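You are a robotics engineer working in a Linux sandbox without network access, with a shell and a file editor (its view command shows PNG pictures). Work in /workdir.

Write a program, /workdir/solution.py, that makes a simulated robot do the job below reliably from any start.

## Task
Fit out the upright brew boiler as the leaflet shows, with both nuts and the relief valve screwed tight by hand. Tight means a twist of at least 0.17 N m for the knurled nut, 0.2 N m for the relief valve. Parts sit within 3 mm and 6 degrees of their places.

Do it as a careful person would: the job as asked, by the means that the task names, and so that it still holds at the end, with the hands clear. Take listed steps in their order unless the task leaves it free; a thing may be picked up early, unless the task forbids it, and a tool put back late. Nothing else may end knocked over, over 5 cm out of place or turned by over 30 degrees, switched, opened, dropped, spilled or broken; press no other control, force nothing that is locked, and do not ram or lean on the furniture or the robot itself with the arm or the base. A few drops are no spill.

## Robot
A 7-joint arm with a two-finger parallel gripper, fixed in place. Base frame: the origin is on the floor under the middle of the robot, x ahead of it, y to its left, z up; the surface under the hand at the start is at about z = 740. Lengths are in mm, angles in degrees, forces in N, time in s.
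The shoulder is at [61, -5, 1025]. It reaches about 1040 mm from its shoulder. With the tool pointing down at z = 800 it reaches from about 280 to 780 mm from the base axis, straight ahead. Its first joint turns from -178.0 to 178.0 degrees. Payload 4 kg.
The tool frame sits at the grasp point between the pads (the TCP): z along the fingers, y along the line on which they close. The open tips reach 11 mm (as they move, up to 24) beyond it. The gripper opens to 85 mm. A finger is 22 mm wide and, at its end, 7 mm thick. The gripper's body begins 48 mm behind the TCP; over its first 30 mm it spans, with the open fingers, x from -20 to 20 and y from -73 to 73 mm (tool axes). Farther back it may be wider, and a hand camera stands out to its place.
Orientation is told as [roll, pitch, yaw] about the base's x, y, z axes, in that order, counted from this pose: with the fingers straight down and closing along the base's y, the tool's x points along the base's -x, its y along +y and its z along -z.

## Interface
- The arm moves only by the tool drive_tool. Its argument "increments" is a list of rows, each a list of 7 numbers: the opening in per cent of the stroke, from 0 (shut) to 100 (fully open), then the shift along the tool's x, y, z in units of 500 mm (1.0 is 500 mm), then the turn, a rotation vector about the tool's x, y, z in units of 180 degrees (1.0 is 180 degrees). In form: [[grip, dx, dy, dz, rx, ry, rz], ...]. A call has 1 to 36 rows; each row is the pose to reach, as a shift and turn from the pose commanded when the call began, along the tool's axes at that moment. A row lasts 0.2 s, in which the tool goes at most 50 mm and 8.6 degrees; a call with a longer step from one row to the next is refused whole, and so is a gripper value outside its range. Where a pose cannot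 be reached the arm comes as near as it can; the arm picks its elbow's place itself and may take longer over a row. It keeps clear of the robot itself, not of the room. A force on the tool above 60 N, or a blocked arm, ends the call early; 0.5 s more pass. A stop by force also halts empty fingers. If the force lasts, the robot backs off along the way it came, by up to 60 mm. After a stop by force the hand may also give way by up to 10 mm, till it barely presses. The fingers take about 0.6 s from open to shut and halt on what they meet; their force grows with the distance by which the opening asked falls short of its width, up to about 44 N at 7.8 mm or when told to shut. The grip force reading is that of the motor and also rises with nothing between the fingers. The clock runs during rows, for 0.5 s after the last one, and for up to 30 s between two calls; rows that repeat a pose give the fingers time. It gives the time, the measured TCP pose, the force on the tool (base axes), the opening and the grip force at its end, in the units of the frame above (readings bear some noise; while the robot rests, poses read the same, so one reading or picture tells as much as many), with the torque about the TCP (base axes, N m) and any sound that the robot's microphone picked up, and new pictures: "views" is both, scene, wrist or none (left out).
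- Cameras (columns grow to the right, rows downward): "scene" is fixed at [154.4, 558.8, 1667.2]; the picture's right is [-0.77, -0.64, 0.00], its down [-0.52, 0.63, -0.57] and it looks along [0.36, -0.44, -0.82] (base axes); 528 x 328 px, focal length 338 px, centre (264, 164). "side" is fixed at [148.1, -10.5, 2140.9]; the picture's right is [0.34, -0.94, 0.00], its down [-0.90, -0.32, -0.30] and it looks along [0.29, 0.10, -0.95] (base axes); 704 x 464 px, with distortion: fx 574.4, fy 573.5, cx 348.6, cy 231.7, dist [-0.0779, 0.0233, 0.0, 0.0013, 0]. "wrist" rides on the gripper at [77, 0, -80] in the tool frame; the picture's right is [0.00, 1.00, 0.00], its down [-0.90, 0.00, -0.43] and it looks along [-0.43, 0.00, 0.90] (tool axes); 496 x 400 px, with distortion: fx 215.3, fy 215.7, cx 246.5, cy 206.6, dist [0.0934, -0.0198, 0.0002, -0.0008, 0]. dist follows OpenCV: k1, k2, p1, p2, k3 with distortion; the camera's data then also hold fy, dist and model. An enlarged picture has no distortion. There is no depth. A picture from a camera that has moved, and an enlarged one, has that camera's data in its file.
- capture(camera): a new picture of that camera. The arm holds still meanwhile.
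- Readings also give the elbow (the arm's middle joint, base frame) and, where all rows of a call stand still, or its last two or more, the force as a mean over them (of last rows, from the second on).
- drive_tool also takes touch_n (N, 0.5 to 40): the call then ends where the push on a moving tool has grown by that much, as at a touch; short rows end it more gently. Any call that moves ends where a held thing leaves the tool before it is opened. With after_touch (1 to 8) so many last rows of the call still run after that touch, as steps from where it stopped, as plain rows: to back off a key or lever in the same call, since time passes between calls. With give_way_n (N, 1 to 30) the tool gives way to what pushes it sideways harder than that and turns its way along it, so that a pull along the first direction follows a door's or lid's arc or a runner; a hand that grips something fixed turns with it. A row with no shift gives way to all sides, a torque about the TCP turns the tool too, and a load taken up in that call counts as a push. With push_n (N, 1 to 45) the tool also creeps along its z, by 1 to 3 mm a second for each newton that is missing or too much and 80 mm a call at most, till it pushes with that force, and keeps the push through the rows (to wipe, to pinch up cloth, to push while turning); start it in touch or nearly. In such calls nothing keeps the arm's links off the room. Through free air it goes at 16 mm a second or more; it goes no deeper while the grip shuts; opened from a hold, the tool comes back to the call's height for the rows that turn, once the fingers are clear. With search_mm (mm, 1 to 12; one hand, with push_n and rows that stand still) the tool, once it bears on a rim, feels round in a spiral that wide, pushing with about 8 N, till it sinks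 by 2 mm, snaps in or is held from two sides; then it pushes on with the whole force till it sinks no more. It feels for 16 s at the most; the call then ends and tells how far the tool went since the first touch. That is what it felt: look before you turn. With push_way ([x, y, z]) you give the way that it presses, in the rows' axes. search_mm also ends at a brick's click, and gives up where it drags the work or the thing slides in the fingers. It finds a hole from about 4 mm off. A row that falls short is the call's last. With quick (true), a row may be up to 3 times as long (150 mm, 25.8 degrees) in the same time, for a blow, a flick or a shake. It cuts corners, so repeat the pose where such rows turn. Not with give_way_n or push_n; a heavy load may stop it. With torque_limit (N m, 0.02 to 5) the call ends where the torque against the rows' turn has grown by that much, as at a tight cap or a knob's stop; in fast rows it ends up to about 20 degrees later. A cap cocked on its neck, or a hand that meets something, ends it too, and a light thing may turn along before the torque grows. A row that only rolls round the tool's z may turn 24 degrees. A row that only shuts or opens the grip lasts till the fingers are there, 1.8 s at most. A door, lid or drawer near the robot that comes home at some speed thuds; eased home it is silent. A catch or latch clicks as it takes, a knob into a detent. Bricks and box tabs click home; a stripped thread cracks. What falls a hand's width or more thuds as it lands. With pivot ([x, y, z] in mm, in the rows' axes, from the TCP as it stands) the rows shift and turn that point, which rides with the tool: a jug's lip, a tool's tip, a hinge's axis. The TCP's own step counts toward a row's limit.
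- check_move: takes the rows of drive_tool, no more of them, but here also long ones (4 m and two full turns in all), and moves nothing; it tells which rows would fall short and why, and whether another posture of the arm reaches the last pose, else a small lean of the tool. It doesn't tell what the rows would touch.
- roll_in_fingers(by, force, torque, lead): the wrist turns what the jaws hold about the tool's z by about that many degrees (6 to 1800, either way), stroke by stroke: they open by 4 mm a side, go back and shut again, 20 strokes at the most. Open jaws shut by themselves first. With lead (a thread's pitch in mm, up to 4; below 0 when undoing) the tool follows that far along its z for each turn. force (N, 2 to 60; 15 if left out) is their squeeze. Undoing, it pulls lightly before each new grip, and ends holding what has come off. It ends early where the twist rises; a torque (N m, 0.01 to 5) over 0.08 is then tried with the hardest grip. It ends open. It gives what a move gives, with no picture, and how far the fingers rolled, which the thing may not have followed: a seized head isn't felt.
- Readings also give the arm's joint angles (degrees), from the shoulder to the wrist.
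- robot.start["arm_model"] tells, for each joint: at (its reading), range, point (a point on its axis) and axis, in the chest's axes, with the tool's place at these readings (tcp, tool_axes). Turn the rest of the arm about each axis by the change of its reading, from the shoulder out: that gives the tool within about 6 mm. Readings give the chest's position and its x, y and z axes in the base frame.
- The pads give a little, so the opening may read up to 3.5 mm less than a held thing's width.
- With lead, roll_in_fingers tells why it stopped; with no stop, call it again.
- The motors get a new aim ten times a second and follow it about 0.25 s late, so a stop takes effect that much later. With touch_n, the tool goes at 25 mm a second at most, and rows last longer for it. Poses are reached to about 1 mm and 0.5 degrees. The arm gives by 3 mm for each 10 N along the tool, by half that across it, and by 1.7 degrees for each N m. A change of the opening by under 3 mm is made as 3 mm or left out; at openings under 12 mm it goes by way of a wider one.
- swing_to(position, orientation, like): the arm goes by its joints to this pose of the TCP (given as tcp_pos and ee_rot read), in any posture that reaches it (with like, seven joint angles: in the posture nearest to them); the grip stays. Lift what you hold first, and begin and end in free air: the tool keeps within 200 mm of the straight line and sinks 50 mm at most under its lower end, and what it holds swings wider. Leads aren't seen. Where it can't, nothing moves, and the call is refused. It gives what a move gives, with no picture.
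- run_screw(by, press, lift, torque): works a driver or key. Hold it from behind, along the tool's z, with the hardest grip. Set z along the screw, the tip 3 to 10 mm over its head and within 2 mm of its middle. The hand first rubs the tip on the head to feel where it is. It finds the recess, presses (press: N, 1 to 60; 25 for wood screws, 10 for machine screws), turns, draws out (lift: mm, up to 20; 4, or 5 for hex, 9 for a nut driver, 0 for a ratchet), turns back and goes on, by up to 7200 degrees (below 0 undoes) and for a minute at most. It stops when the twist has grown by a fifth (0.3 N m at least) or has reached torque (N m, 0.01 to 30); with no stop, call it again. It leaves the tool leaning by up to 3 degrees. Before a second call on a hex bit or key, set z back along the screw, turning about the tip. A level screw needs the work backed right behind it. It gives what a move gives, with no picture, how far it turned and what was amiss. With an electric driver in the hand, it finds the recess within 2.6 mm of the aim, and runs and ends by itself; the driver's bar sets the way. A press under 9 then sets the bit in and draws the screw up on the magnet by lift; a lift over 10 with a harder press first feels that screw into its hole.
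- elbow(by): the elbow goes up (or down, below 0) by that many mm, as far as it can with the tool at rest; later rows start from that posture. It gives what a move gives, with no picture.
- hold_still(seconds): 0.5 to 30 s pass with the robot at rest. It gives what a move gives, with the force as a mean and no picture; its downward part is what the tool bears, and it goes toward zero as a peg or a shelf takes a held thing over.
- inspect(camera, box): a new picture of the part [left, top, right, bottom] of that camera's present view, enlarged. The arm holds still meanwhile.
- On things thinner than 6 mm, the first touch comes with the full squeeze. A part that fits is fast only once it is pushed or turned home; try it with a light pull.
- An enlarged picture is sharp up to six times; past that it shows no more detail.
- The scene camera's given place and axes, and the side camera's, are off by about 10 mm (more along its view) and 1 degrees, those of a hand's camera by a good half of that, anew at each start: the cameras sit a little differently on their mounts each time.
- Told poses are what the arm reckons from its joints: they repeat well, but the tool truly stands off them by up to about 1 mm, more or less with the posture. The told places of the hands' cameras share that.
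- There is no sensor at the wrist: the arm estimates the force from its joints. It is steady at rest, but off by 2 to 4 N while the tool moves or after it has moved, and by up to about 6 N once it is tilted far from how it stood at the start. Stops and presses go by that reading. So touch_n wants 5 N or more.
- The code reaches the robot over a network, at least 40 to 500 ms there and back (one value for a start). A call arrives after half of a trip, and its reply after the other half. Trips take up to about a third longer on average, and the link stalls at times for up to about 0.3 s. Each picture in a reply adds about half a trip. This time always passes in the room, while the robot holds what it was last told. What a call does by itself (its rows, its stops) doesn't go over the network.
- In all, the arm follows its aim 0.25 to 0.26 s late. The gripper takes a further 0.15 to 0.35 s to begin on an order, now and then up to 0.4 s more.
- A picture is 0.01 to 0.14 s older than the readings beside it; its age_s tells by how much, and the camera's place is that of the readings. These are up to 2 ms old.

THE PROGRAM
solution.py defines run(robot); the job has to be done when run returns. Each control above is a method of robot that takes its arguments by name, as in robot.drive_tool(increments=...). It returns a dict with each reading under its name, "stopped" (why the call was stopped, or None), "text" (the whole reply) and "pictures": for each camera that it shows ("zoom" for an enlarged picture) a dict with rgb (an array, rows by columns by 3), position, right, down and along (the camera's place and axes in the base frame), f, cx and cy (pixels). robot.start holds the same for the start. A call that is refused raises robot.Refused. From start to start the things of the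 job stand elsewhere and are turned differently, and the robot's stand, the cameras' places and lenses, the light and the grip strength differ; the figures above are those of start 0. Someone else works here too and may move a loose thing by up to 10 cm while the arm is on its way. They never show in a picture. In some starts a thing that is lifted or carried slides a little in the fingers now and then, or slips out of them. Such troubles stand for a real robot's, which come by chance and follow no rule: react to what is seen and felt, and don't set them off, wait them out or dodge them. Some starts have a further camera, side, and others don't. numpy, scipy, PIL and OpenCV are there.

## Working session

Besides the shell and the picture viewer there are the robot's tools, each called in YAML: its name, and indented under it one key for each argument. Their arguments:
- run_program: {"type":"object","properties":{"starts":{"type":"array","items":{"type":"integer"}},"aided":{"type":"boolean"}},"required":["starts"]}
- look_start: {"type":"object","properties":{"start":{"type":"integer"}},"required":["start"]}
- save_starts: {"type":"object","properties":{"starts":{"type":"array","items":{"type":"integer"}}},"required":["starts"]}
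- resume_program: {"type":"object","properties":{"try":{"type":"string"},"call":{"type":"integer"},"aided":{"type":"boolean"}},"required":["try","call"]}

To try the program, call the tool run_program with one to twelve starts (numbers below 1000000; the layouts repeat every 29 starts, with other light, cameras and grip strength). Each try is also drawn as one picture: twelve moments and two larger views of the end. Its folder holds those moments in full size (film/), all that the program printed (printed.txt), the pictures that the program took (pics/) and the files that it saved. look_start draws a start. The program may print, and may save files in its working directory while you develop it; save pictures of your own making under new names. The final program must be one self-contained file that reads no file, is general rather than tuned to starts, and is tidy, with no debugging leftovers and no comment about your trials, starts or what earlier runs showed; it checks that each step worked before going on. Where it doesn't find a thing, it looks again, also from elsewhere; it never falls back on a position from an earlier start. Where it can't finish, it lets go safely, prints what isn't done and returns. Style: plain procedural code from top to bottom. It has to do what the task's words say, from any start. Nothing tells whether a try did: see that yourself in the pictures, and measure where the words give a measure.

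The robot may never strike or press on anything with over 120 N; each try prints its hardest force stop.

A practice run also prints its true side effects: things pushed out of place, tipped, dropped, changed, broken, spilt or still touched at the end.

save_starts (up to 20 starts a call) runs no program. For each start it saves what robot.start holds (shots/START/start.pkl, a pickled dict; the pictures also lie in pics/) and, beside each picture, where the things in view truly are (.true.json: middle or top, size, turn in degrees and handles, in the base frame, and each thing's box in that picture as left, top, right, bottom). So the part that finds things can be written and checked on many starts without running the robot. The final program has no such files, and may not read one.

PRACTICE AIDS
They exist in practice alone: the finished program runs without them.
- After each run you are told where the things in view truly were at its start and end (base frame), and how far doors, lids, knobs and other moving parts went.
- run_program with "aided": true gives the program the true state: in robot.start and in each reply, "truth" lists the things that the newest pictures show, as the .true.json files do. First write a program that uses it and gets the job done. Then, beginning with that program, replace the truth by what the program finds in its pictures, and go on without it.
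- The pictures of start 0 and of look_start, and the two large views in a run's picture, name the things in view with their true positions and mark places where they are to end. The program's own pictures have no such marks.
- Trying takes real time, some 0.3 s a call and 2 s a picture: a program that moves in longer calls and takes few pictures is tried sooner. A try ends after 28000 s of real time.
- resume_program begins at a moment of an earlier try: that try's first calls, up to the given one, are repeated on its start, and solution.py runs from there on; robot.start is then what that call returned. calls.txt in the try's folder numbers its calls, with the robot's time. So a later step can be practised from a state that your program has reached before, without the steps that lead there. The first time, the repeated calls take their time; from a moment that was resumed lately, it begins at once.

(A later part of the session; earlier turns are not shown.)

```bash
cd /workdir && cat src/1_shapes.py src/2_arm.py
```

```text
"""Fit out the brew boiler: gasket, heating element, two nuts, probe, washer and relief valve.

Everything is found with the hand's camera. Each thing is modelled as a stack of prisms; its colour gives a
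rough pose and its edges an exact one. The same models keep the hand clear of the things on the bench.
Poses are 4 x 4 matrices in the base frame, lengths are in mm and angles in degrees.
"""
from itertools import product
from types import SimpleNamespace

import cv2
import numpy as np
from numpy.linalg import inv, norm
from scipy.spatial.transform import Rotation

state = SimpleNamespace()


class Trouble(Exception):
    """A step did not go as planned."""


# ---------------------------------------------------------------- poses

def frame(shift=(0, 0, 0), turn=(0, 0, 0)):
    pose = np.eye(4)
    pose[:3, :3], pose[:3, 3] = cv2.Rodrigues(np.radians(turn))[0], shift
    return pose


def up(height):
    return frame((0, 0, height))


def spin(angle):
    return frame(turn=(0, 0, angle))


def lean(angle):
    return frame(turn=(0, angle, 0))


def place(pose, points):
    """Points of a pose's own frame (or of a stack of poses) in the outer frame."""
    return np.asarray(points, float) @ np.swapaxes(pose[..., :3, :3], -1, -2) + (
        pose[:3, 3] if pose.ndim == 2 else pose[:, None, :3, 3])


def nudge(pose, step, about=(0, 0, 0)):
    """The pose shifted by step[:3] and turned by step[3:] about its own point, both along the outer axes."""
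    pivot = place(pose, about)
    return frame(pivot + step[:3], step[3:6]) @ frame(-pivot) @ pose


def turn_of(pose):
    return Rotation.from_matrix(pose[:3, :3]).as_rotvec(degrees=True)


def yaw_of(pose):
    return np.degrees(np.arctan2(pose[1, 0] - pose[0, 1], pose[0, 0] + pose[1, 1]))


def tilt_of(pose):
    return np.degrees(np.arccos(np.clip(pose[2, 2], -1, 1)))


def wrap(angle, period=360):
    return (angle + period / 2) % period - period / 2


DOWN = lean(180)
TABLE = 740.0


# ---------------------------------------------------------------- shapes

def circle(radius, x=0, y=0, corners=32):
    angles = np.arange(corners) * 2 * np.pi / corners
    return np.c_[x + radius * np.cos(angles), y + radius * np.sin(angles)]


def rectangle(x0, x1, y0, y1):
    return np.array([[x0, y0], [x1, y0], [x1, y1], [x0, y1]], float)


def lozenge(middle, end, reach, x=0):
    """The flange's outline: the hull of a large circle and two small ones at y = +-reach."""
    a = np.arcsin((middle - end) / reach)
    flank, tip = np.linspace(-a, a, 5), np.linspace(a, np.pi - a, 9)
    half = np.r_[middle * np.c_[np.cos(flank), np.sin(flank)], end * np.c_[np.cos(tip), np.sin(tip)] + (0, reach)]
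    return np.r_[half, -half] + (x, 0)


def prism(outline, low, high, edges="top foot side", colour=None, bore=0):
    """A convex upright prism. "edges" names those that show in pictures; a "hole" is only its two rims."""
    along = np.roll(outline, -1, 0) - outline
    sides = np.c_[along[:, 1], -along[:, 0], np.zeros(len(along))] / norm(along, axis=1)[:, None]
    middle = np.r_[outline.mean(0), (low + high) / 2]
    return SimpleNamespace(
        outline=outline, low=low, high=high, edges=edges, colour=colour, bore=bore, middle=middle,
        radius=np.hypot(norm(outline - middle[:2], axis=1).max(), (high - low) / 2),
        normals=np.r_[sides, [[0, 0, 1], [0, 0, -1]]], offsets=np.r_[(sides[:, :2] * outline).sum(1), high, -low])


def edge_samples(solid, step):
    """Rows of point, direction, the two faces' normals and whether the edge shows off the silhouette."""
    lines, count = [], len(solid.outline)
    for i, corner in enumerate(solid.outline):
        following, side = solid.outline[(i + 1) % count], solid.normals[i]
        for name, z, cap in (("top", solid.high, solid.normals[-2]), ("foot", solid.low, solid.normals[-1])):
            if solid.edges == "hole" or name in solid.edges:
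                lines.append((np.r_[corner, z], np.r_[following, z], cap, cap if solid.edges == "hole" else side, 1))
        if "side" in solid.edges:
            lines.append((np.r_[corner, solid.low], np.r_[corner, solid.high], side, solid.normals[:count][i - 1],
                          count <= 6))
    rows = []
    for start, end, one, other, crease in lines:
        n = max(1, round(norm(end - start) / step))
        rows += [np.r_[start + (end - start) * (k + 0.5) / n, (end - start) / norm(end - start), one, other, crease]
                 for k in range(n)]
    return rows


def skin_samples(solid, inset=1.0):
    """Points just under a prism's surface: in any picture they fall on the thing."""
    ring = solid.outline[::max(1, len(solid.outline) // 10)] - solid.middle[:2]
    radii = norm(ring, axis=1)[:, None]
    rings = [ring * (1 - inset / radii)] + ([ring / radii * (solid.bore + inset)] if solid.bore else [])
    half = max(0.0, (solid.high - solid.low) / 2 - inset)
    levels = np.linspace(-half, half, 1 + int(np.ceil(half / 10))) if half > 1 else [0]
    return [np.r_[point, z] + solid.middle for ring in rings for point in ring for z in levels]


def shape(solids, step=1.5, marks=(), **facts):
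    """A model made of prisms. "marks" are further (points, colour) that tell it from other things."""
    bodies = [solid for solid in solids if solid.edges != "hole"]
    marks = [(skin_samples(solid), solid.colour) for solid in bodies if solid.colour] + list(marks)
    palette = sorted({colour for _, colour in marks})
    corners = np.array([np.r_[point, z] for solid in bodies for point in solid.outline[::1 + len(solid.outline) // 16]
                        for z in (solid.low, solid.high)])
    middle = (corners.min(0) + corners.max(0)) / 2
    return SimpleNamespace(
        solids=solids, bodies=bodies, corners=corners, middle=middle, radius=norm(corners - middle, axis=1).max(),
        edges=np.array([row for solid in solids for row in edge_samples(solid, step)]), palette=palette,
        skin=np.array([point for points, _ in marks for point in points]).reshape(-1, 3),
        colours=[palette.index(colour) for points, colour in marks for _ in points], **facts)


def raised(outline, height):
    return np.c_[outline, np.full(len(outline), height)]


# The boiler's frame is on the bench under its middle, with x toward the valve's nipple.
PORT_X, STUD_Y, NIPPLE_X = -22.1, 36.0, 40.9
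FLANGE_TOP, STUD_TOP, BOSS_TOP, NIPPLE_TOP = 126.0, 153.0, 127.0, 141.5
BOILER = shape([
    prism(rectangle(-84.5, 84.5, -69.5, 69.5), 0, 3.5, "top"),
    prism(circle(65.07, corners=48), 3.5, 117.7, "top"),
    prism(circle(63), 110, 120, ""),
    prism(lozenge(26.72, 12.75, 35.2, PORT_X), 120, FLANGE_TOP, "top"),
    prism(circle(20.17, PORT_X), 120, FLANGE_TOP, "hole"),
    prism(circle(2.8, PORT_X, STUD_Y, 16), FLANGE_TOP, 151.6, "top side"),
    prism(circle(2.8, PORT_X, -STUD_Y, 16), FLANGE_TOP, 151.6, "top side"),
    prism(circle(13.6, NIPPLE_X, corners=6), 120, BOSS_TOP, "top", "brass"),
    prism(circle(5.15, NIPPLE_X, corners=24), BOSS_TOP, 141, "top", "brass")], 2.0,
    marks=[(raised(circle(60, corners=16), 118), "steel"), (raised(rectangle(-78, 78, -63, 63), 3), "steel"),
           (raised(circle(73, corners=16), 118), "bench"), (raised(rectangle(-92, 92, -62, 62), 0), "bench"),
           (raised(rectangle(-77, 77, -77, 77), 0), "bench")])

# A part's frame is at the middle of its lowest face when fitted. It looks the same after a turn of "period".
GASKET = shape([
    prism(lozenge(27, 12.4, 36), 0.4, 2.5, "top foot", "green", bore=19.5),
    prism(circle(18.7), 0.4, 2.5, "hole"),
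    prism(circle(3.4, 0, STUD_Y, 16), 0.4, 2.5, "hole"),
    prism(circle(3.4, 0, -STUD_Y, 16), 0.4, 2.5, "hole")],
    colour="green", anchor=(0, 0, 1), period=180, reversible=True, tilts=(0, 20), level=4)
ELEMENT = shape([
    prism(circle(15, corners=20), 0, 70, "", "copper"),
    prism(circle(12, corners=12), 70, 86, ""),
    prism(lozenge(26.9, 12.5, 35.9), 86.2, 94.8, "top foot", "brass"),
    prism(circle(4.4, corners=16), 94.7, 94.8, "hole"),
    prism(circle(4.3, 0, STUD_Y, 16), 86.2, 94.8, "hole"),
    prism(circle(4.3, 0, -STUD_Y, 16), 86.2, 94.8, "hole"),
    prism(circle(4.5, 18, 0, 16), 94.8, 100.5),
    prism(circle(4.5, -18, 0, 16), 94.8, 100.5),
    prism(rectangle(17.5, 18.5, -3, 3), 100.5, 108, ""),
    prism(rectangle(-18.5, -17.5, -3, 3), 100.5, 108, "")], 2.0,
    colour="brass", anchor=(0, 0, 91), period=180, reversible=False, tilts=(0, 60, 83, 105, 165), level=3)
NUT = shape([
    prism(circle(12), 0, 12, colour="brass"),
    prism(circle(3.45, corners=16), 0, 12, "hole")], 1.0,
    colour="brass", anchor=(0, 0, 6), period=0, reversible=True, tilts=(0, 30, 60, 90), level=8)
PROBE = shape([
    prism(circle(2.8, corners=12), 0, 44, "side"),
    prism(circle(7.9, corners=6), 44, 50, "top foot side", "brass"),
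    prism(circle(6.93, corners=16), 50, 69.6, "top side", "blue")], 1.0,
    colour="blue", anchor=(0, 0, 60), period=60, reversible=False, tilts=(0, 60, 85), level=3)
WASHER = shape([
    prism(circle(12), 0.5, 1.7, "top foot", "copper", bore=7),
    prism(circle(6.9), 0.5, 1.7, "hole")], 1.0,
    colour="copper", anchor=(0, 0, 1), period=0, reversible=True, tilts=(0, 25), level=6)
VALVE = shape([
    prism(circle(14.5, corners=6), 0, 19.8, colour="brass"),
    prism(circle(11.5), 19.8, 43.9, "top side", "brass"),
    prism(circle(8.6, corners=24), 43.9, 49.7, "top side", "red")], 1.0,
    colour="brass", anchor=(0, 0, 21), period=60, reversible=False, tilts=(0, 75, 93, 110, 180), level=5)

PARTS = {"gasket": GASKET, "heating element": ELEMENT, "first nut": NUT, "second nut": NUT, "thermostat probe": PROBE,
         "copper washer": WASHER, "relief valve": VALVE}

# A kitting board carries either a tube and the probe's holder, or the ribs for the gasket and the washer.
SLAB = [prism(rectangle(-85, 85, -95, 95), 3, 7.3, "top foot"), prism(rectangle(-85, 85, -95, 95), 0, 8, "")]
HOLDERS = [prism(circle(21, 45, 45), 8, 100, "top side"), prism(circle(17, 45, 45), 8, 100, "hole"),
           prism(circle(8.7, -50, 45, 16), 8, 56, "side")]
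RIBS = [prism(rectangle(-49, -41, 0, 90), 8, 16, "top"), prism(rectangle(19, 61, 33, 47), 8, 16, "top")]
BOARD = shape(SLAB, 5.0)
BOARD_KINDS = [(shape(SLAB + extras, 5.0), shape(extras, 2.0)) for extras in (HOLDERS, RIBS)]

# The leaflet's own frame lies in its face: x along its lower edge, y up the slope.
LEAFLET = shape([prism(rectangle(-210, 210, 0, 323), -3, 0, "top")], 12.0)
LEAFLET_SLOPE = frame(turn=(55, 0, 0))


def distance(things, points, radii=0.0, limit=40.0):
    """The least clearance of balls from the things, given as (shape, pose); at most "limit"."""
    radii = np.broadcast_to(radii, len(points))
    least = limit
    for model, pose in things:
        local = place(inv(pose), points)
        for solid in model.bodies:
            near = norm(local - solid.middle, axis=1) - radii < solid.radius + least
            if near.any():
                outside = local[near] @ solid.normals.T - solid.offsets
                side, cap = outside[:, :-2].max(1), outside[:, -2:].max(1)
                gaps = np.where((side > 0) & (cap > 0), np.hypot(side, cap), np.maximum(side, cap))
                least = min(least, (gaps - radii[near]).min())
    return least


def hidden(things, points, eye):
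    """Which points the things hide from an eye."""
    covered = np.zeros(len(points), bool)
    for model, pose in things:
        local, local_eye = place(inv(pose), points), place(inv(pose), eye)
        for solid in model.bodies:
            room = solid.offsets - 0.2 - local @ solid.normals.T
            rate = (local_eye - local) @ solid.normals.T
            where = room / np.where(abs(rate) < 1e-9, 1e-9, rate)
            covered |= np.where(rate <= -1e-9, where, 0).max(1) < np.where(rate > -1e-9, where, 1).min(1)
    return covered


# ---------------------------------------------------------------- the hand and the arm

SHOULDER = np.array([60.0, 0.0, 1025.0])
UPPER_ARM, FOREARM, HAND = 420.8, 314.4, 309.5
NEAREST, FARTHEST = 258.0, 725.0
STROKE, PAD = 85.0, 6.7
CAMERA = frame((77, 0, -80)) @ lean(-25.46) @ spin(90)


def tip_reach(gap):
    """How far the finger tips reach beyond the TCP at an opening."""
    return float(np.interp(gap, (0, 14.5, 25.1, 38.3, 55.1, 68.3, 85.1), (24.1, 24.2, 23.8, 22.6, 20, 16.9, 11)))


def pad_points(gap):
    tip = tip_reach(gap)
    return np.array([(x, side * y, tip - back) for side in (-1, 1) for y in (gap / 2, gap / 2 + PAD)
                     for x in np.linspace(-11, 11, 7) for back in (0, 3, 7, 12, 18, 25, 32, 38)])


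def hand_balls(gap):
    """Centres and radii of balls that cover the hand, its camera and the wrist, in the tool's frame."""
    tip, half = tip_reach(gap), gap / 2
    balls = [(*point, 0) for point in pad_points(gap)]
    for side in (-1, 1):
        balls += [(x, side * (half + out), tip - back, radius) for x in (-4, 4)
                  for out, back, radius in ((8.5, 13, 4.5), (9.5, 20, 5.5), (11, 28, 7), (13, 37, 9))]
        balls += [(x, side * y, z, 13) for x in (-8, 8) for y, z in (
            (half + 18, tip - 50), (half / 2 + 34, tip / 2 - 52), (half / 3 + 46, -68), (half / 2 + 16, -50), (15, -62),
            (38, -70), (45, -88))]
    balls += [(0, 0, -95, 40), (0, 0, -125, 42), (87, 0, -98, 30), (55, 0, -115, 22)]
    balls += [(58, y, -170, 28) for y in (-28, 0, 28)] + [(0, 0, z, 49) for z in range(-160, -320, -30)]
    balls = np.array(balls, float)
    return balls[:, :3], balls[:, 3]


def fingers(gap):
    """The fingers as a thing that hides parts from the camera."""
    tip, half = tip_reach(gap), gap / 2
    return SimpleNamespace(bodies=[
        prism(rectangle(-x, x, *sorted((side * (half - 0.6), side * (half + out)))), -90, tip - back)
        for side in (-1, 1) for x, out, back in ((12, 8, 0), (10, 16, 8), (16, 45, 34))]
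        + [prism(rectangle(-22, 22, -50, 50), -90, -46)])


def pads(gap):
    """The pads' faces toward the camera, as a model in the tool's frame."""
    end = tip_reach(gap) - 2.9
    return shape([prism(rectangle(10.99, 11, *sorted((side * (gap / 2 + 1.45), side * (gap / 2 + 6.65)))), end - 33.9, end)
                  for side in (-1, 1)], 0.3)


def forearm_frame(wrist):
    """With the elbow up: the elbow's place and axes there, z toward the wrist and y level."""
    reach = norm(wrist - SHOULDER)
    rise = np.degrees(np.arcsin((wrist - SHOULDER)[2] / reach))
    drop = np.degrees(np.arccos(np.clip((FOREARM ** 2 + reach ** 2 - UPPER_ARM ** 2) / (2 * FOREARM * reach), -1, 1)))
    return frame(wrist, (0, 0, heading(wrist))) @ lean(90 - rise + drop) @ up(-FOREARM)


def posture(pose):
    """The arm at a tool pose: reach, elbow, wrist and the last three joint angles."""
    wrist = pose[:3, 3] - HAND * pose[:3, 2]
    forearm = forearm_frame(wrist)
    local = forearm[:3, :3].T @ pose[:3, :3]
    swivel, bend, roll = np.degrees([np.arctan2(local[1, 2], local[0, 2]), np.arccos(np.clip(local[2, 2], -1, 1)),
                                     np.arctan2(local[2, 1], local[2, 0])])
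    return SimpleNamespace(reach=norm(wrist - SHOULDER), elbow=forearm[:3, 3], wrist=wrist, swivel=swivel, bend=bend,
                           roll=roll)


def pose_at(wrist, swivel, bend, roll):
    return forearm_frame(wrist) @ up(FOREARM) @ spin(swivel) @ lean(bend) @ spin(180 - roll) @ up(HAND)


def strain(pose):
    """How near the arm is to its limits at a tool pose: 0 at ease, infinite where it should not go."""
    arm = posture(pose)
    shares = np.array([(arm.reach - 690) / (FARTHEST - 690), (300 - arm.reach) / (300 - NEAREST),
                       (abs(arm.swivel) - 70) / 45, (30 - arm.bend) / 21, (arm.bend - 98) / 14,
                       (abs(arm.roll) - 130) / 32])
    return np.inf if shares.max() > 1.001 else (np.maximum(shares, 0) ** 2).sum()


def surroundings(*without):
    """The things on the bench as (shape, pose), but for those named."""
    return [thing for name, thing in state.things.items() if name not in without]


def clearance(pose, gap, things, limit=40.0):
    """How far the hand and the forearm are from the bench and the things at a tool pose."""
    centres, radii = hand_balls(gap)
    arm = posture(pose)
    points = np.r_[place(pose, centres), np.linspace(arm.wrist, arm.elbow, 7)]
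    radii = np.r_[radii, np.full(7, 52.0)]
    return distance(things, points, radii, min(limit, (points[:, 2] - radii).min() - TABLE))


def load_clearance(pose, things):
    """The same for the held part."""
    if not state.held:
        return np.inf
    model, grip = state.held
    points = place(pose @ grip, np.r_[model.corners, model.skin, model.edges[::8, :3]])
    return distance(things, points, 0, points[:, 2].min() - TABLE)


def tool():
    """The measured tool pose."""
    pose = frame(state.reading["tcp_pos"])
    pose[:3, :3] = Rotation.from_euler("xyz", state.reading["ee_rot"], degrees=True).as_matrix()
    return pose @ DOWN


def drive(poses, opening=None, **limits):
    """Go through tool poses, a row each. True if a limit that was asked for ended the move."""
    state.opening = state.opening if opening is None else float(np.clip(opening, 0, STROKE))
    for first in range(0, len(poses), 36):
        steps = [inv(tool()) @ pose for pose in poses[first:first + 36]]
        rows = [[100 * state.opening / STROKE, *(step[:3, 3] / 500).tolist(), *(turn_of(step) / 180).tolist()]
                for step in steps]
        try:
            state.reading = state.robot.drive_tool(increments=rows, **limits)
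        except state.robot.Refused as refusal:
            raise Trouble(f"a move was refused: {refusal}") from None
        stopped = state.reading["stopped"]
        if state.held and state.reading["finger_gap"] < max(state.width - 2.4, (state.width + state.opening) / 2):
            state.held = None
            raise Trouble("the part left the fingers")
        if stopped and limits and "asked" in stopped:
            return True
        if stopped or "out of reach" in state.reading["text"]:
            raise Trouble(stopped or "a pose was out of reach")
    return False


def grip(opening):
    drive([tool()], opening)


def between(start, goal, step, turn=7.5):
    """Poses on the straight way from one to the other."""
    change = inv(start) @ goal
    count = max(1, int(np.ceil(max(norm(change[:3, 3]) / step, norm(turn_of(change)) / turn))))
    return [start @ frame(change[:3, 3] * k / count, turn_of(change) * k / count) for k in range(1, count + 1)]


def glide(goal, step=20.0, **limits):
    return drive(between(tool(), goal, step), **limits)


def settle(goal):
    """Come to rest at a pose, as near as the arm can."""
    for _ in range(3):
        if norm(tool()[:3, 3] - goal[:3, 3]) < 0.8 and norm(turn_of(inv(tool()) @ goal)) < 0.7:
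            break
        drive(between(tool(), goal, 15) + [goal])


def heading(point):
    """The direction from the shoulder to a point."""
    return np.degrees(np.arctan2(point[1] - SHOULDER[1], point[0] - SHOULDER[0]))


def within_reach(pose):
    """The pose, moved level toward or away from the robot as far as the arm needs."""
    wrist = pose[:3, 3] - HAND * pose[:3, 2] - SHOULDER
    level = norm(wrist[:2])
    bounds = np.sqrt(np.maximum(np.array([NEAREST, FARTHEST]) ** 2 - wrist[2] ** 2, 1))
    return frame(np.r_[wrist[:2] * (np.clip(level, *bounds) / level - 1), 0]) @ pose


def leaned_to_reach(pose, pivot):
    """The pose, leaned about a point toward the robot by the few degrees that the arm may need."""
    axis = place(spin(heading(pivot)), (0, -1, 0))
    for angle in np.arange(0, 6.1, 0.25):
        leaned = frame(pivot, angle * axis) @ frame(-pivot) @ pose
        if norm(leaned[:3, 3] - HAND * leaned[:3, 2] - SHOULDER) <= FARTHEST:
            break
    return leaned


def carry_over(start, goal):
    """Poses from start to goal on which the wrist goes straight and its joints turn evenly."""
    first, last = [np.r_[arm.wrist, arm.swivel, arm.bend, arm.roll] for arm in (posture(start), posture(goal))]

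    def poses(count):
        return [within_reach(pose_at(row[:3], *row[3:])) for row in np.linspace(first, last, count + 1)]

    coarse = poses(12)
    steps = [inv(one) @ other for one, other in zip(coarse, coarse[1:])]
    return poses(int(np.ceil(12 * max(max(norm(step[:3, 3]) / 38, norm(turn_of(step)) / 7.4, 0.01) for step in steps))))[1:]


def followable(path):
    """Whether the wrist's joints stay in range along a path, without a flip."""
    angles = np.array([(arm.swivel, arm.bend, arm.roll) for arm in map(posture, path)])
    return (abs(angles) <= np.maximum((140, 114, 168), abs(angles[0]) + 3)).all() and abs(np.diff(angles, axis=0)).max() < 35


def rise(height):
    drive([within_reach(pose) for pose in between(tool(), up(height) @ tool(), 12)])


def draw_back(length):
    drive([within_reach(pose) for pose in between(tool(), tool() @ up(-length), 15)])


def route(goal, margin):
    """The lowest way to a tool pose (back, up, across, down) that stays clear of everything, or None."""
    start, things, gap = tool(), surroundings(), state.reading["finger_gap"]

    def room(pose):
        return min(clearance(pose, gap, things, margin), load_clearance(pose, things))

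    ends = [(pose[:3, 3], room(pose) - 2) for pose in (start, goal)]
    for back, height in product((0, 40, 80), [0, *np.arange(min(start[2, 3], goal[2, 3]) + 30, 1130, 30)]):
        out = start @ up(-back)
        tops = [within_reach(up(max(0, height - pose[2, 3])) @ pose) for pose in (out, goal)]
        path = between(start, out, 30) + between(out, tops[0], 30) + carry_over(*tops) + between(tops[1], goal, 30)
        path = [within_reach(pose) for pose in path[:-1]] + [goal]
        path = [pose for pose, last in zip(path, [start] + path) if not np.allclose(pose, last, atol=1e-3)] or [goal]
        if followable([start] + path) and all(
                room(pose) >= min([margin] + [least + 0.2 * norm(pose[:3, 3] - end) for end, least in ends])
                for last, row in zip([start] + path, path) for pose in between(last, row, 20, 8.5)):
            return [pose for last, row in zip([start] + path, path) for pose in between(last, row, 45, 8.2)]
    return None


def travel(goal):
    path = route(goal, 22) or route(goal, 10)
    if path is None:
        raise Trouble("no clear way for the hand")
    drive(path + [goal])


def unwind():
    """Swing high over the bench into the posture, elbow up, that all planning assumes."""
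    for (x, y), yaw in product(((450, 100), (420, -60), (400, 250), (500, 0)), (-90, -50, -130, 90, 180)):
        goal = frame((x, y, 1080), (0, 0, yaw)) @ DOWN
        arm = posture(goal)
        like = [heading((x, y)), 20, 0, 80, 0, arm.bend, arm.roll]
        try:
            state.reading = state.robot.swing_to(position=[x, y, 1080], orientation=[0, 0, yaw],
                                                 like=[float(angle) for angle in like])
        except state.robot.Refused:
            continue
        joints = state.reading["joint angles"]
        if joints[1] > 0 and abs(joints[2]) < 60 and abs(joints[4]) < 60:
            return
```

```bash
cd /workdir && cat src/3_camera.py
```

```text
# ---------------------------------------------------------------- pictures

# Each colour's range of hue and least saturation, in the plane of log(R / G) and log(G / B).
HUES = {"red": (-20, 18, 0.3), "copper": (18, 54, 0.13), "brass": (50, 132, 0.27), "green": (135, 162.5, 0.22),
        "bench": (162.5, 192, 0.16), "blue": (200, 275, 0.35)}
BACKDROP = ("bench", "steel")
BENCH_TINT = np.array([-0.38, 0.07])


def snap(box):
    """An undistorted picture of a part of the hand camera's view, with the tool pose that it was taken at."""
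    shot = state.robot.inspect(camera="wrist", box=[float(edge) for edge in box])["pictures"]["zoom"]
    told = frame(shot["position"])
    told[:3, :3] = Rotation.from_matrix(np.array([shot["right"], shot["down"], shot["along"]]).T).as_matrix()
    rgb, pose, gap = np.asarray(shot["rgb"], np.float32), told @ inv(CAMERA), state.reading["finger_gap"]
    smooth = np.log(cv2.GaussianBlur(rgb, (0, 0), 0.8) + 8)
    return SimpleNamespace(
        rgb=rgb, logs=cv2.GaussianBlur(np.log(rgb + 25), (0, 0), 0.8), tint=smooth[..., :2] - smooth[..., 1:],
        f=shot["f"], centre=np.array([shot["cx"], shot["cy"]]) - 0.5, size=np.array(rgb.shape[1::-1]), tool=pose, gap=gap,
        hand=[(fingers(gap), pose)] + ([(state.held[0], pose @ state.held[1])] if state.held else []))


def snap_at(point, radius):
    """A picture that just holds a ball around a point."""
    lens = state.lens
    size = np.array(lens["rgb"].shape[1::-1])
    local = place(inv(tool() @ state.camera), point)
    slope = local[:2] / max(local[2], 1)
    middle = (lens["cx"], lens["cy"]) + lens["f"] * slope * (1 + lens["dist"][0] * min(slope @ slope, 1))
    half = size * np.clip(lens["f"] * radius / max(local[2], 1) / size[1], 1 / 12, 1 / 2)
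    middle = np.clip(middle, half, size - half)
    return snap(np.r_[middle - half, middle + half])


def eye_of(picture):
    return picture.tool @ state.camera


def pixels(picture, points):
    local = place(inv(eye_of(picture)), points)
    return local[..., :2] / np.maximum(local[..., 2:], 1) * picture.f + picture.centre


def in_frame(picture, spots, border=4):
    return ((spots > border) & (spots < picture.size - 1 - border)).all(-1)


def outline_mask(picture, things, grow=1):
    """The pixels that the things cover."""
    mask = np.zeros(picture.size[::-1], np.uint8)
    for model, pose in things:
        for solid in model.bodies:
            corners = [np.r_[point, z] for point in solid.outline for z in (solid.low, solid.high)]
            spots = np.clip(pixels(picture, place(pose, corners)), -4000, 4000)
            cv2.fillConvexPoly(mask, cv2.convexHull(spots.round().astype(np.int32)), 1)
    return cv2.dilate(mask, np.ones((grow, grow), np.uint8)) > 0


def balance_colours(pictures):
    """Take the camera's colour cast from the green of the bench."""
    tints = np.concatenate([picture.tint[(picture.tint[..., 0] < -0.2) & (abs(picture.tint[..., 1] - 0.13) < 0.15)]
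                            for picture in pictures])
    state.cast = np.median(tints, axis=0) - BENCH_TINT if len(tints) else np.zeros(2)


def sort_colours(picture):
    """Give a picture a mask for each colour, and one of the pixels that the hand leaves free."""
    red, yellow = np.moveaxis(picture.tint - state.cast, 2, 0)
    hue, saturation = (np.degrees(np.arctan2(yellow, red)) + 40) % 360 - 40, np.hypot(red, yellow)
    picture.free = ~outline_mask(picture, picture.hand)
    lit = picture.rgb.max(2) > 22
    picture.masks = {colour: lit & (hue > low) & (hue < high) & (saturation > least)
                     for colour, (low, high, least) in HUES.items()}
    picture.masks["pale"] = (saturation < 0.14) & (picture.rgb[..., 1] > 60)
    picture.masks["steel"] = ~picture.masks["bench"] & ~picture.masks["brass"]
    return picture


def sample(picture, image, spots):
    """An image's values at spots of a picture, and at which of them the view is free."""
    columns, rows = np.moveaxis(np.clip(spots.round(), 0, picture.size - 1).astype(int), -1, 0)
    return image[rows, columns], in_frame(picture, spots, 1) & picture.free[rows, columns]


def look_up(picture, image, points):
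    return sample(picture, image, pixels(picture, points))


def zoom_at(picture, point):
    """Pixels to a millimetre."""
    return picture.f / norm(point - eye_of(picture)[:3, 3])


# ---------------------------------------------------------------- rough poses from colours

def views_of(model, point, pictures, things=()):
    """The pictures that show a point, made ready to look for a model there.

    What stands in front is masked. Blurred layers tell how well each pixel suits each of the model's colours
    (it may hide parts of itself) and, last, any of them.
    """
    views = []
    for picture in pictures:
        zoom = zoom_at(picture, point)
        if not in_frame(picture, pixels(picture, point), 0):
            continue
        own = np.any([picture.masks[colour] for colour in model.palette if colour not in BACKDROP], axis=0)
        own = cv2.morphologyEx(own.astype(np.uint8), cv2.MORPH_CLOSE, np.ones((2 * int(2 * zoom) + 1,) * 2, np.uint8))
        layers = np.dstack([np.maximum(picture.masks[colour], 0.8 * own * (colour not in BACKDROP))
                            for colour in model.palette] + [own]).astype(np.float32)
        in_front = [(SimpleNamespace(bodies=[solid]), pose) for other, pose in things for solid in other.bodies
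                    if pose[2, 3] + solid.high > point[2] + 10 and zoom_at(picture, place(pose, solid.middle)) > zoom]
        view = SimpleNamespace(**vars(picture), layers=[cv2.GaussianBlur(layers, (0, 0), blur * zoom) for blur in (2, 0.8)])
        view.free = picture.free & ~outline_mask(picture, in_front)
        views.append(view)
    return views


def cover(model, poses, views, sharp):
    """For a stack of poses, how well a model fills patches of its colours in the views (0 to 1)."""
    points, ways = place(poses, model.skin), circle(1, corners=16)
    inside, outside = np.zeros((2, len(poses)))
    skin_count, rim_count = 0.1 * len(model.skin), 1.0
    for view in views:
        spots = pixels(view, points)
        values, shown = sample(view, view.layers[sharp], spots)
        inside += (values[:, np.arange(len(model.skin)), model.colours] * shown).sum(1)
        skin_count += shown.sum(1)
        middles = spots.mean(1, keepdims=True)
        extents = ((spots - middles) @ ways.T).max(1) + 1.5 + 2.5 * zoom_at(view, points[0, 0])
        values, shown = sample(view, view.layers[sharp], middles + extents[..., None] * ways)
        outside += ((1 - values[..., -1]) * shown).sum(1)
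        rim_count += shown.sum(1)
    return inside / skin_count * outside / rim_count


def best_cover(model, poses, views, spread):
    """The pose that suits the colours best: one of those given, bettered by ever smaller random steps."""
    random, score = np.random.default_rng(0), 0
    for scale in (1, 0.8, 0.6, 0.5, 0.4, 0.3, 0.2, 0.15, 0.1):
        scores = cover(model, poses, views, scale < 0.5)
        best, score = poses[np.argsort(-scores)[:6]], scores.max()
        parents = best[random.integers(len(best), size=120)]
        steps = random.normal(size=(120, 6)) * spread * scale * (random.random((120, 6)) < 0.6)
        children = parents.copy()
        children[:, :3, :3] = Rotation.from_rotvec(steps[:, 3:], degrees=True).as_matrix() @ parents[:, :3, :3]
        children[:, :3, 3] += steps[:, :3] + (parents - children)[:, :3, :3] @ model.middle
        poses = np.r_[best, children]
    return poses[0], score


def colour_spots(colour, pictures, things=()):
    """Places over the bench where several pictures agree on a patch of a colour, the surest first."""
    filled, rays, heights = [], [], TABLE + np.arange(0, 180, 4)
    for picture in pictures:
        mask = cv2.morphologyEx(picture.masks[colour].astype(np.uint8), cv2.MORPH_OPEN, np.ones((2, 2), np.uint8))
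        image = np.zeros(mask.shape, np.float32)
        for contour in cv2.findContours(mask, cv2.RETR_EXTERNAL, cv2.CHAIN_APPROX_SIMPLE)[0]:
            hull = cv2.convexHull(contour)
            moments, eye = cv2.moments(hull), eye_of(picture)
            if 30 < moments["m00"] * ((eye[2, 3] - TABLE) / picture.f) ** 2 < 12000:
                cv2.fillConvexPoly(image, hull, 1)
                slope = (np.array([moments["m10"], moments["m01"]]) / moments["m00"] - picture.centre) / picture.f
                way = eye[:3, :3] @ np.r_[slope, 1]
                rays.append(eye[:3, 3] + np.outer((heights - eye[2, 3]) / way[2], way))
        filled.append(cv2.GaussianBlur(image, (0, 0), 4))
    if not rays:
        return []
    rays, votes, count = np.array(rays), 0, 0.7
    for picture, image in zip(pictures, filled):
        values, shown = look_up(picture, image, rays)
        shown &= ~hidden(things, rays.reshape(-1, 3), eye_of(picture)[:3, 3]).reshape(shown.shape)
        votes, count = votes + values * shown, count + shown
    scores, spots = votes / count, []
    for k in np.argsort(-scores.max(1)):
        point = rays[k, scores[k].argmax()]
        if scores[k].max() > 0.1 and on_bench(point, -15) and all(norm(point - other) > 12 for other in spots):
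            spots.append(point)
    return spots


def on_bench(point, slack=0.0):
    return cv2.pointPolygonTest(state.bench, (float(point[0]), float(point[1])), True) > -slack


# ---------------------------------------------------------------- exact poses from edges

def edge_offsets(picture, spots, normals, reach):
    """How far along its normal the nearest clear edge lies from each spot, and how clear it is."""
    steps = np.arange(-2 * reach - 2, 2 * reach + 3) / 2
    profile = 0
    for aside in (-1.5, 0, 1.5):
        line = (spots + aside * normals[:, ::-1] * (-1, 1))[:, None] + steps[:, None] * normals[:, None]
        profile = profile + cv2.remap(picture.logs, line.astype(np.float32), None, cv2.INTER_LINEAR,
                                      borderMode=cv2.BORDER_REPLICATE) / 3
    slope = norm(profile[:, 2:] - profile[:, :-2], axis=2)
    before, here, after, steps = slope[:, :-2], slope[:, 1:-1], slope[:, 2:], steps[2:-2]
    merit = (here >= after) * (here > before) * here ** 2 / (here ** 2 + 0.08 ** 2) * np.exp(-1.4 * (steps / reach) ** 2)
    best = np.arange(len(spots)), merit.argmax(1)
    fraction = (before[best] - after[best]) / np.minimum(before[best] - 2 * here[best] + after[best], -1e-9) / 2
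    return (steps[best[1]] + np.clip(fraction, -0.5, 0.5) / 2,
            (merit[best] > 0) * here[best] ** 2 / (here[best] ** 2 + 0.05 ** 2))


def edge_rows(model, pose, picture, things, reach):
    """For each edge point in view: its offset in pixels, its weight, and the offset's rates of change
    with the model's pose (as for nudge) and with the camera's mount."""
    eye = eye_of(picture)
    sight = place(inv(pose), eye[:3, 3]) - model.edges[:, :3]
    one, other = (sight * model.edges[:, 6:9]).sum(1) > 0, (sight * model.edges[:, 9:12]).sum(1) > 0
    edges = model.edges[(one != other) | (one & (model.edges[:, 12] > 0))]
    points = place(pose, edges[:, :3])
    shown = in_frame(picture, pixels(picture, points))
    shown[shown] = ~hidden([(model, pose), *things], points[shown], eye[:3, 3])
    if not shown.any():
        return np.zeros((0, 14))
    points, spots = points[shown], pixels(picture, points[shown])
    along = pixels(picture, points + 0.01 * edges[shown, 3:6] @ pose[:3, :3].T) - spots
    normals = along[:, ::-1] * (1, -1) / (norm(along, axis=1)[:, None] + 1e-12)
    local = place(inv(eye), points)
    rate = np.c_[normals, -(normals * local[:, :2]).sum(1) / local[:, 2]] * picture.f / local[:, 2:]
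    outer = rate @ eye[:3, :3].T
    return np.c_[np.transpose(edge_offsets(picture, spots, normals, reach)),
                 outer, np.radians(np.cross(points - place(pose, model.middle), outer)),
                 -rate, -np.radians(np.cross(local, rate))]


def fit(model, pose, pictures, spread, reach=10, things=(), mount=(0.001,) * 6, pad_pictures=()):
    """Lay a model's edges on those of the pictures; return its pose and the share of them that is found.

    "spread" is how far the pose may be off (shifts, turns), "mount" the same for the camera on the hand.
    """
    things = [(other, where) for other, where in things
              if norm(place(where, other.middle) - place(pose, model.middle)) < other.radius + model.radius + 120]
    stiffness, moved = 1 / np.r_[spread, mount] ** 2, np.zeros(12)
    for pixel_reach in [int(r) for r in np.geomspace(reach, 2, 7).round()] + [2, 2]:
        rows = [edge_rows(model, pose, picture, picture.hand + things, pixel_reach)
                for picture in pictures]
        rows += [edge_rows(pads(picture.gap), picture.tool, picture, [], pixel_reach) * np.r_[1, 3, [0] * 6, [1] * 6]
                 for picture in pad_pictures]
        rows = np.concatenate(rows + [np.zeros((0, 14))])
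        offsets, clear, rates, step = rows[:, 0], rows[:, 1], rows[:, 2:], np.zeros(12)
        for _ in range(6):
            weighted = rates.T * clear / (1 + ((offsets - rates @ step) / (0.35 * pixel_reach)) ** 2) ** 2 / 4
            step = np.linalg.solve(weighted @ rates + np.diag(stiffness), weighted @ offsets - stiffness * moved)
        pose, moved = nudge(pose, step[:6], model.middle), moved + step
        state.camera = state.camera @ frame(*step[6:].reshape(2, 3) * (mount[0] > 0.01))
    return pose, (np.minimum(clear, 1) * (abs(offsets - rates @ step) < 1.2)).sum() / max(len(rows), 20)
```

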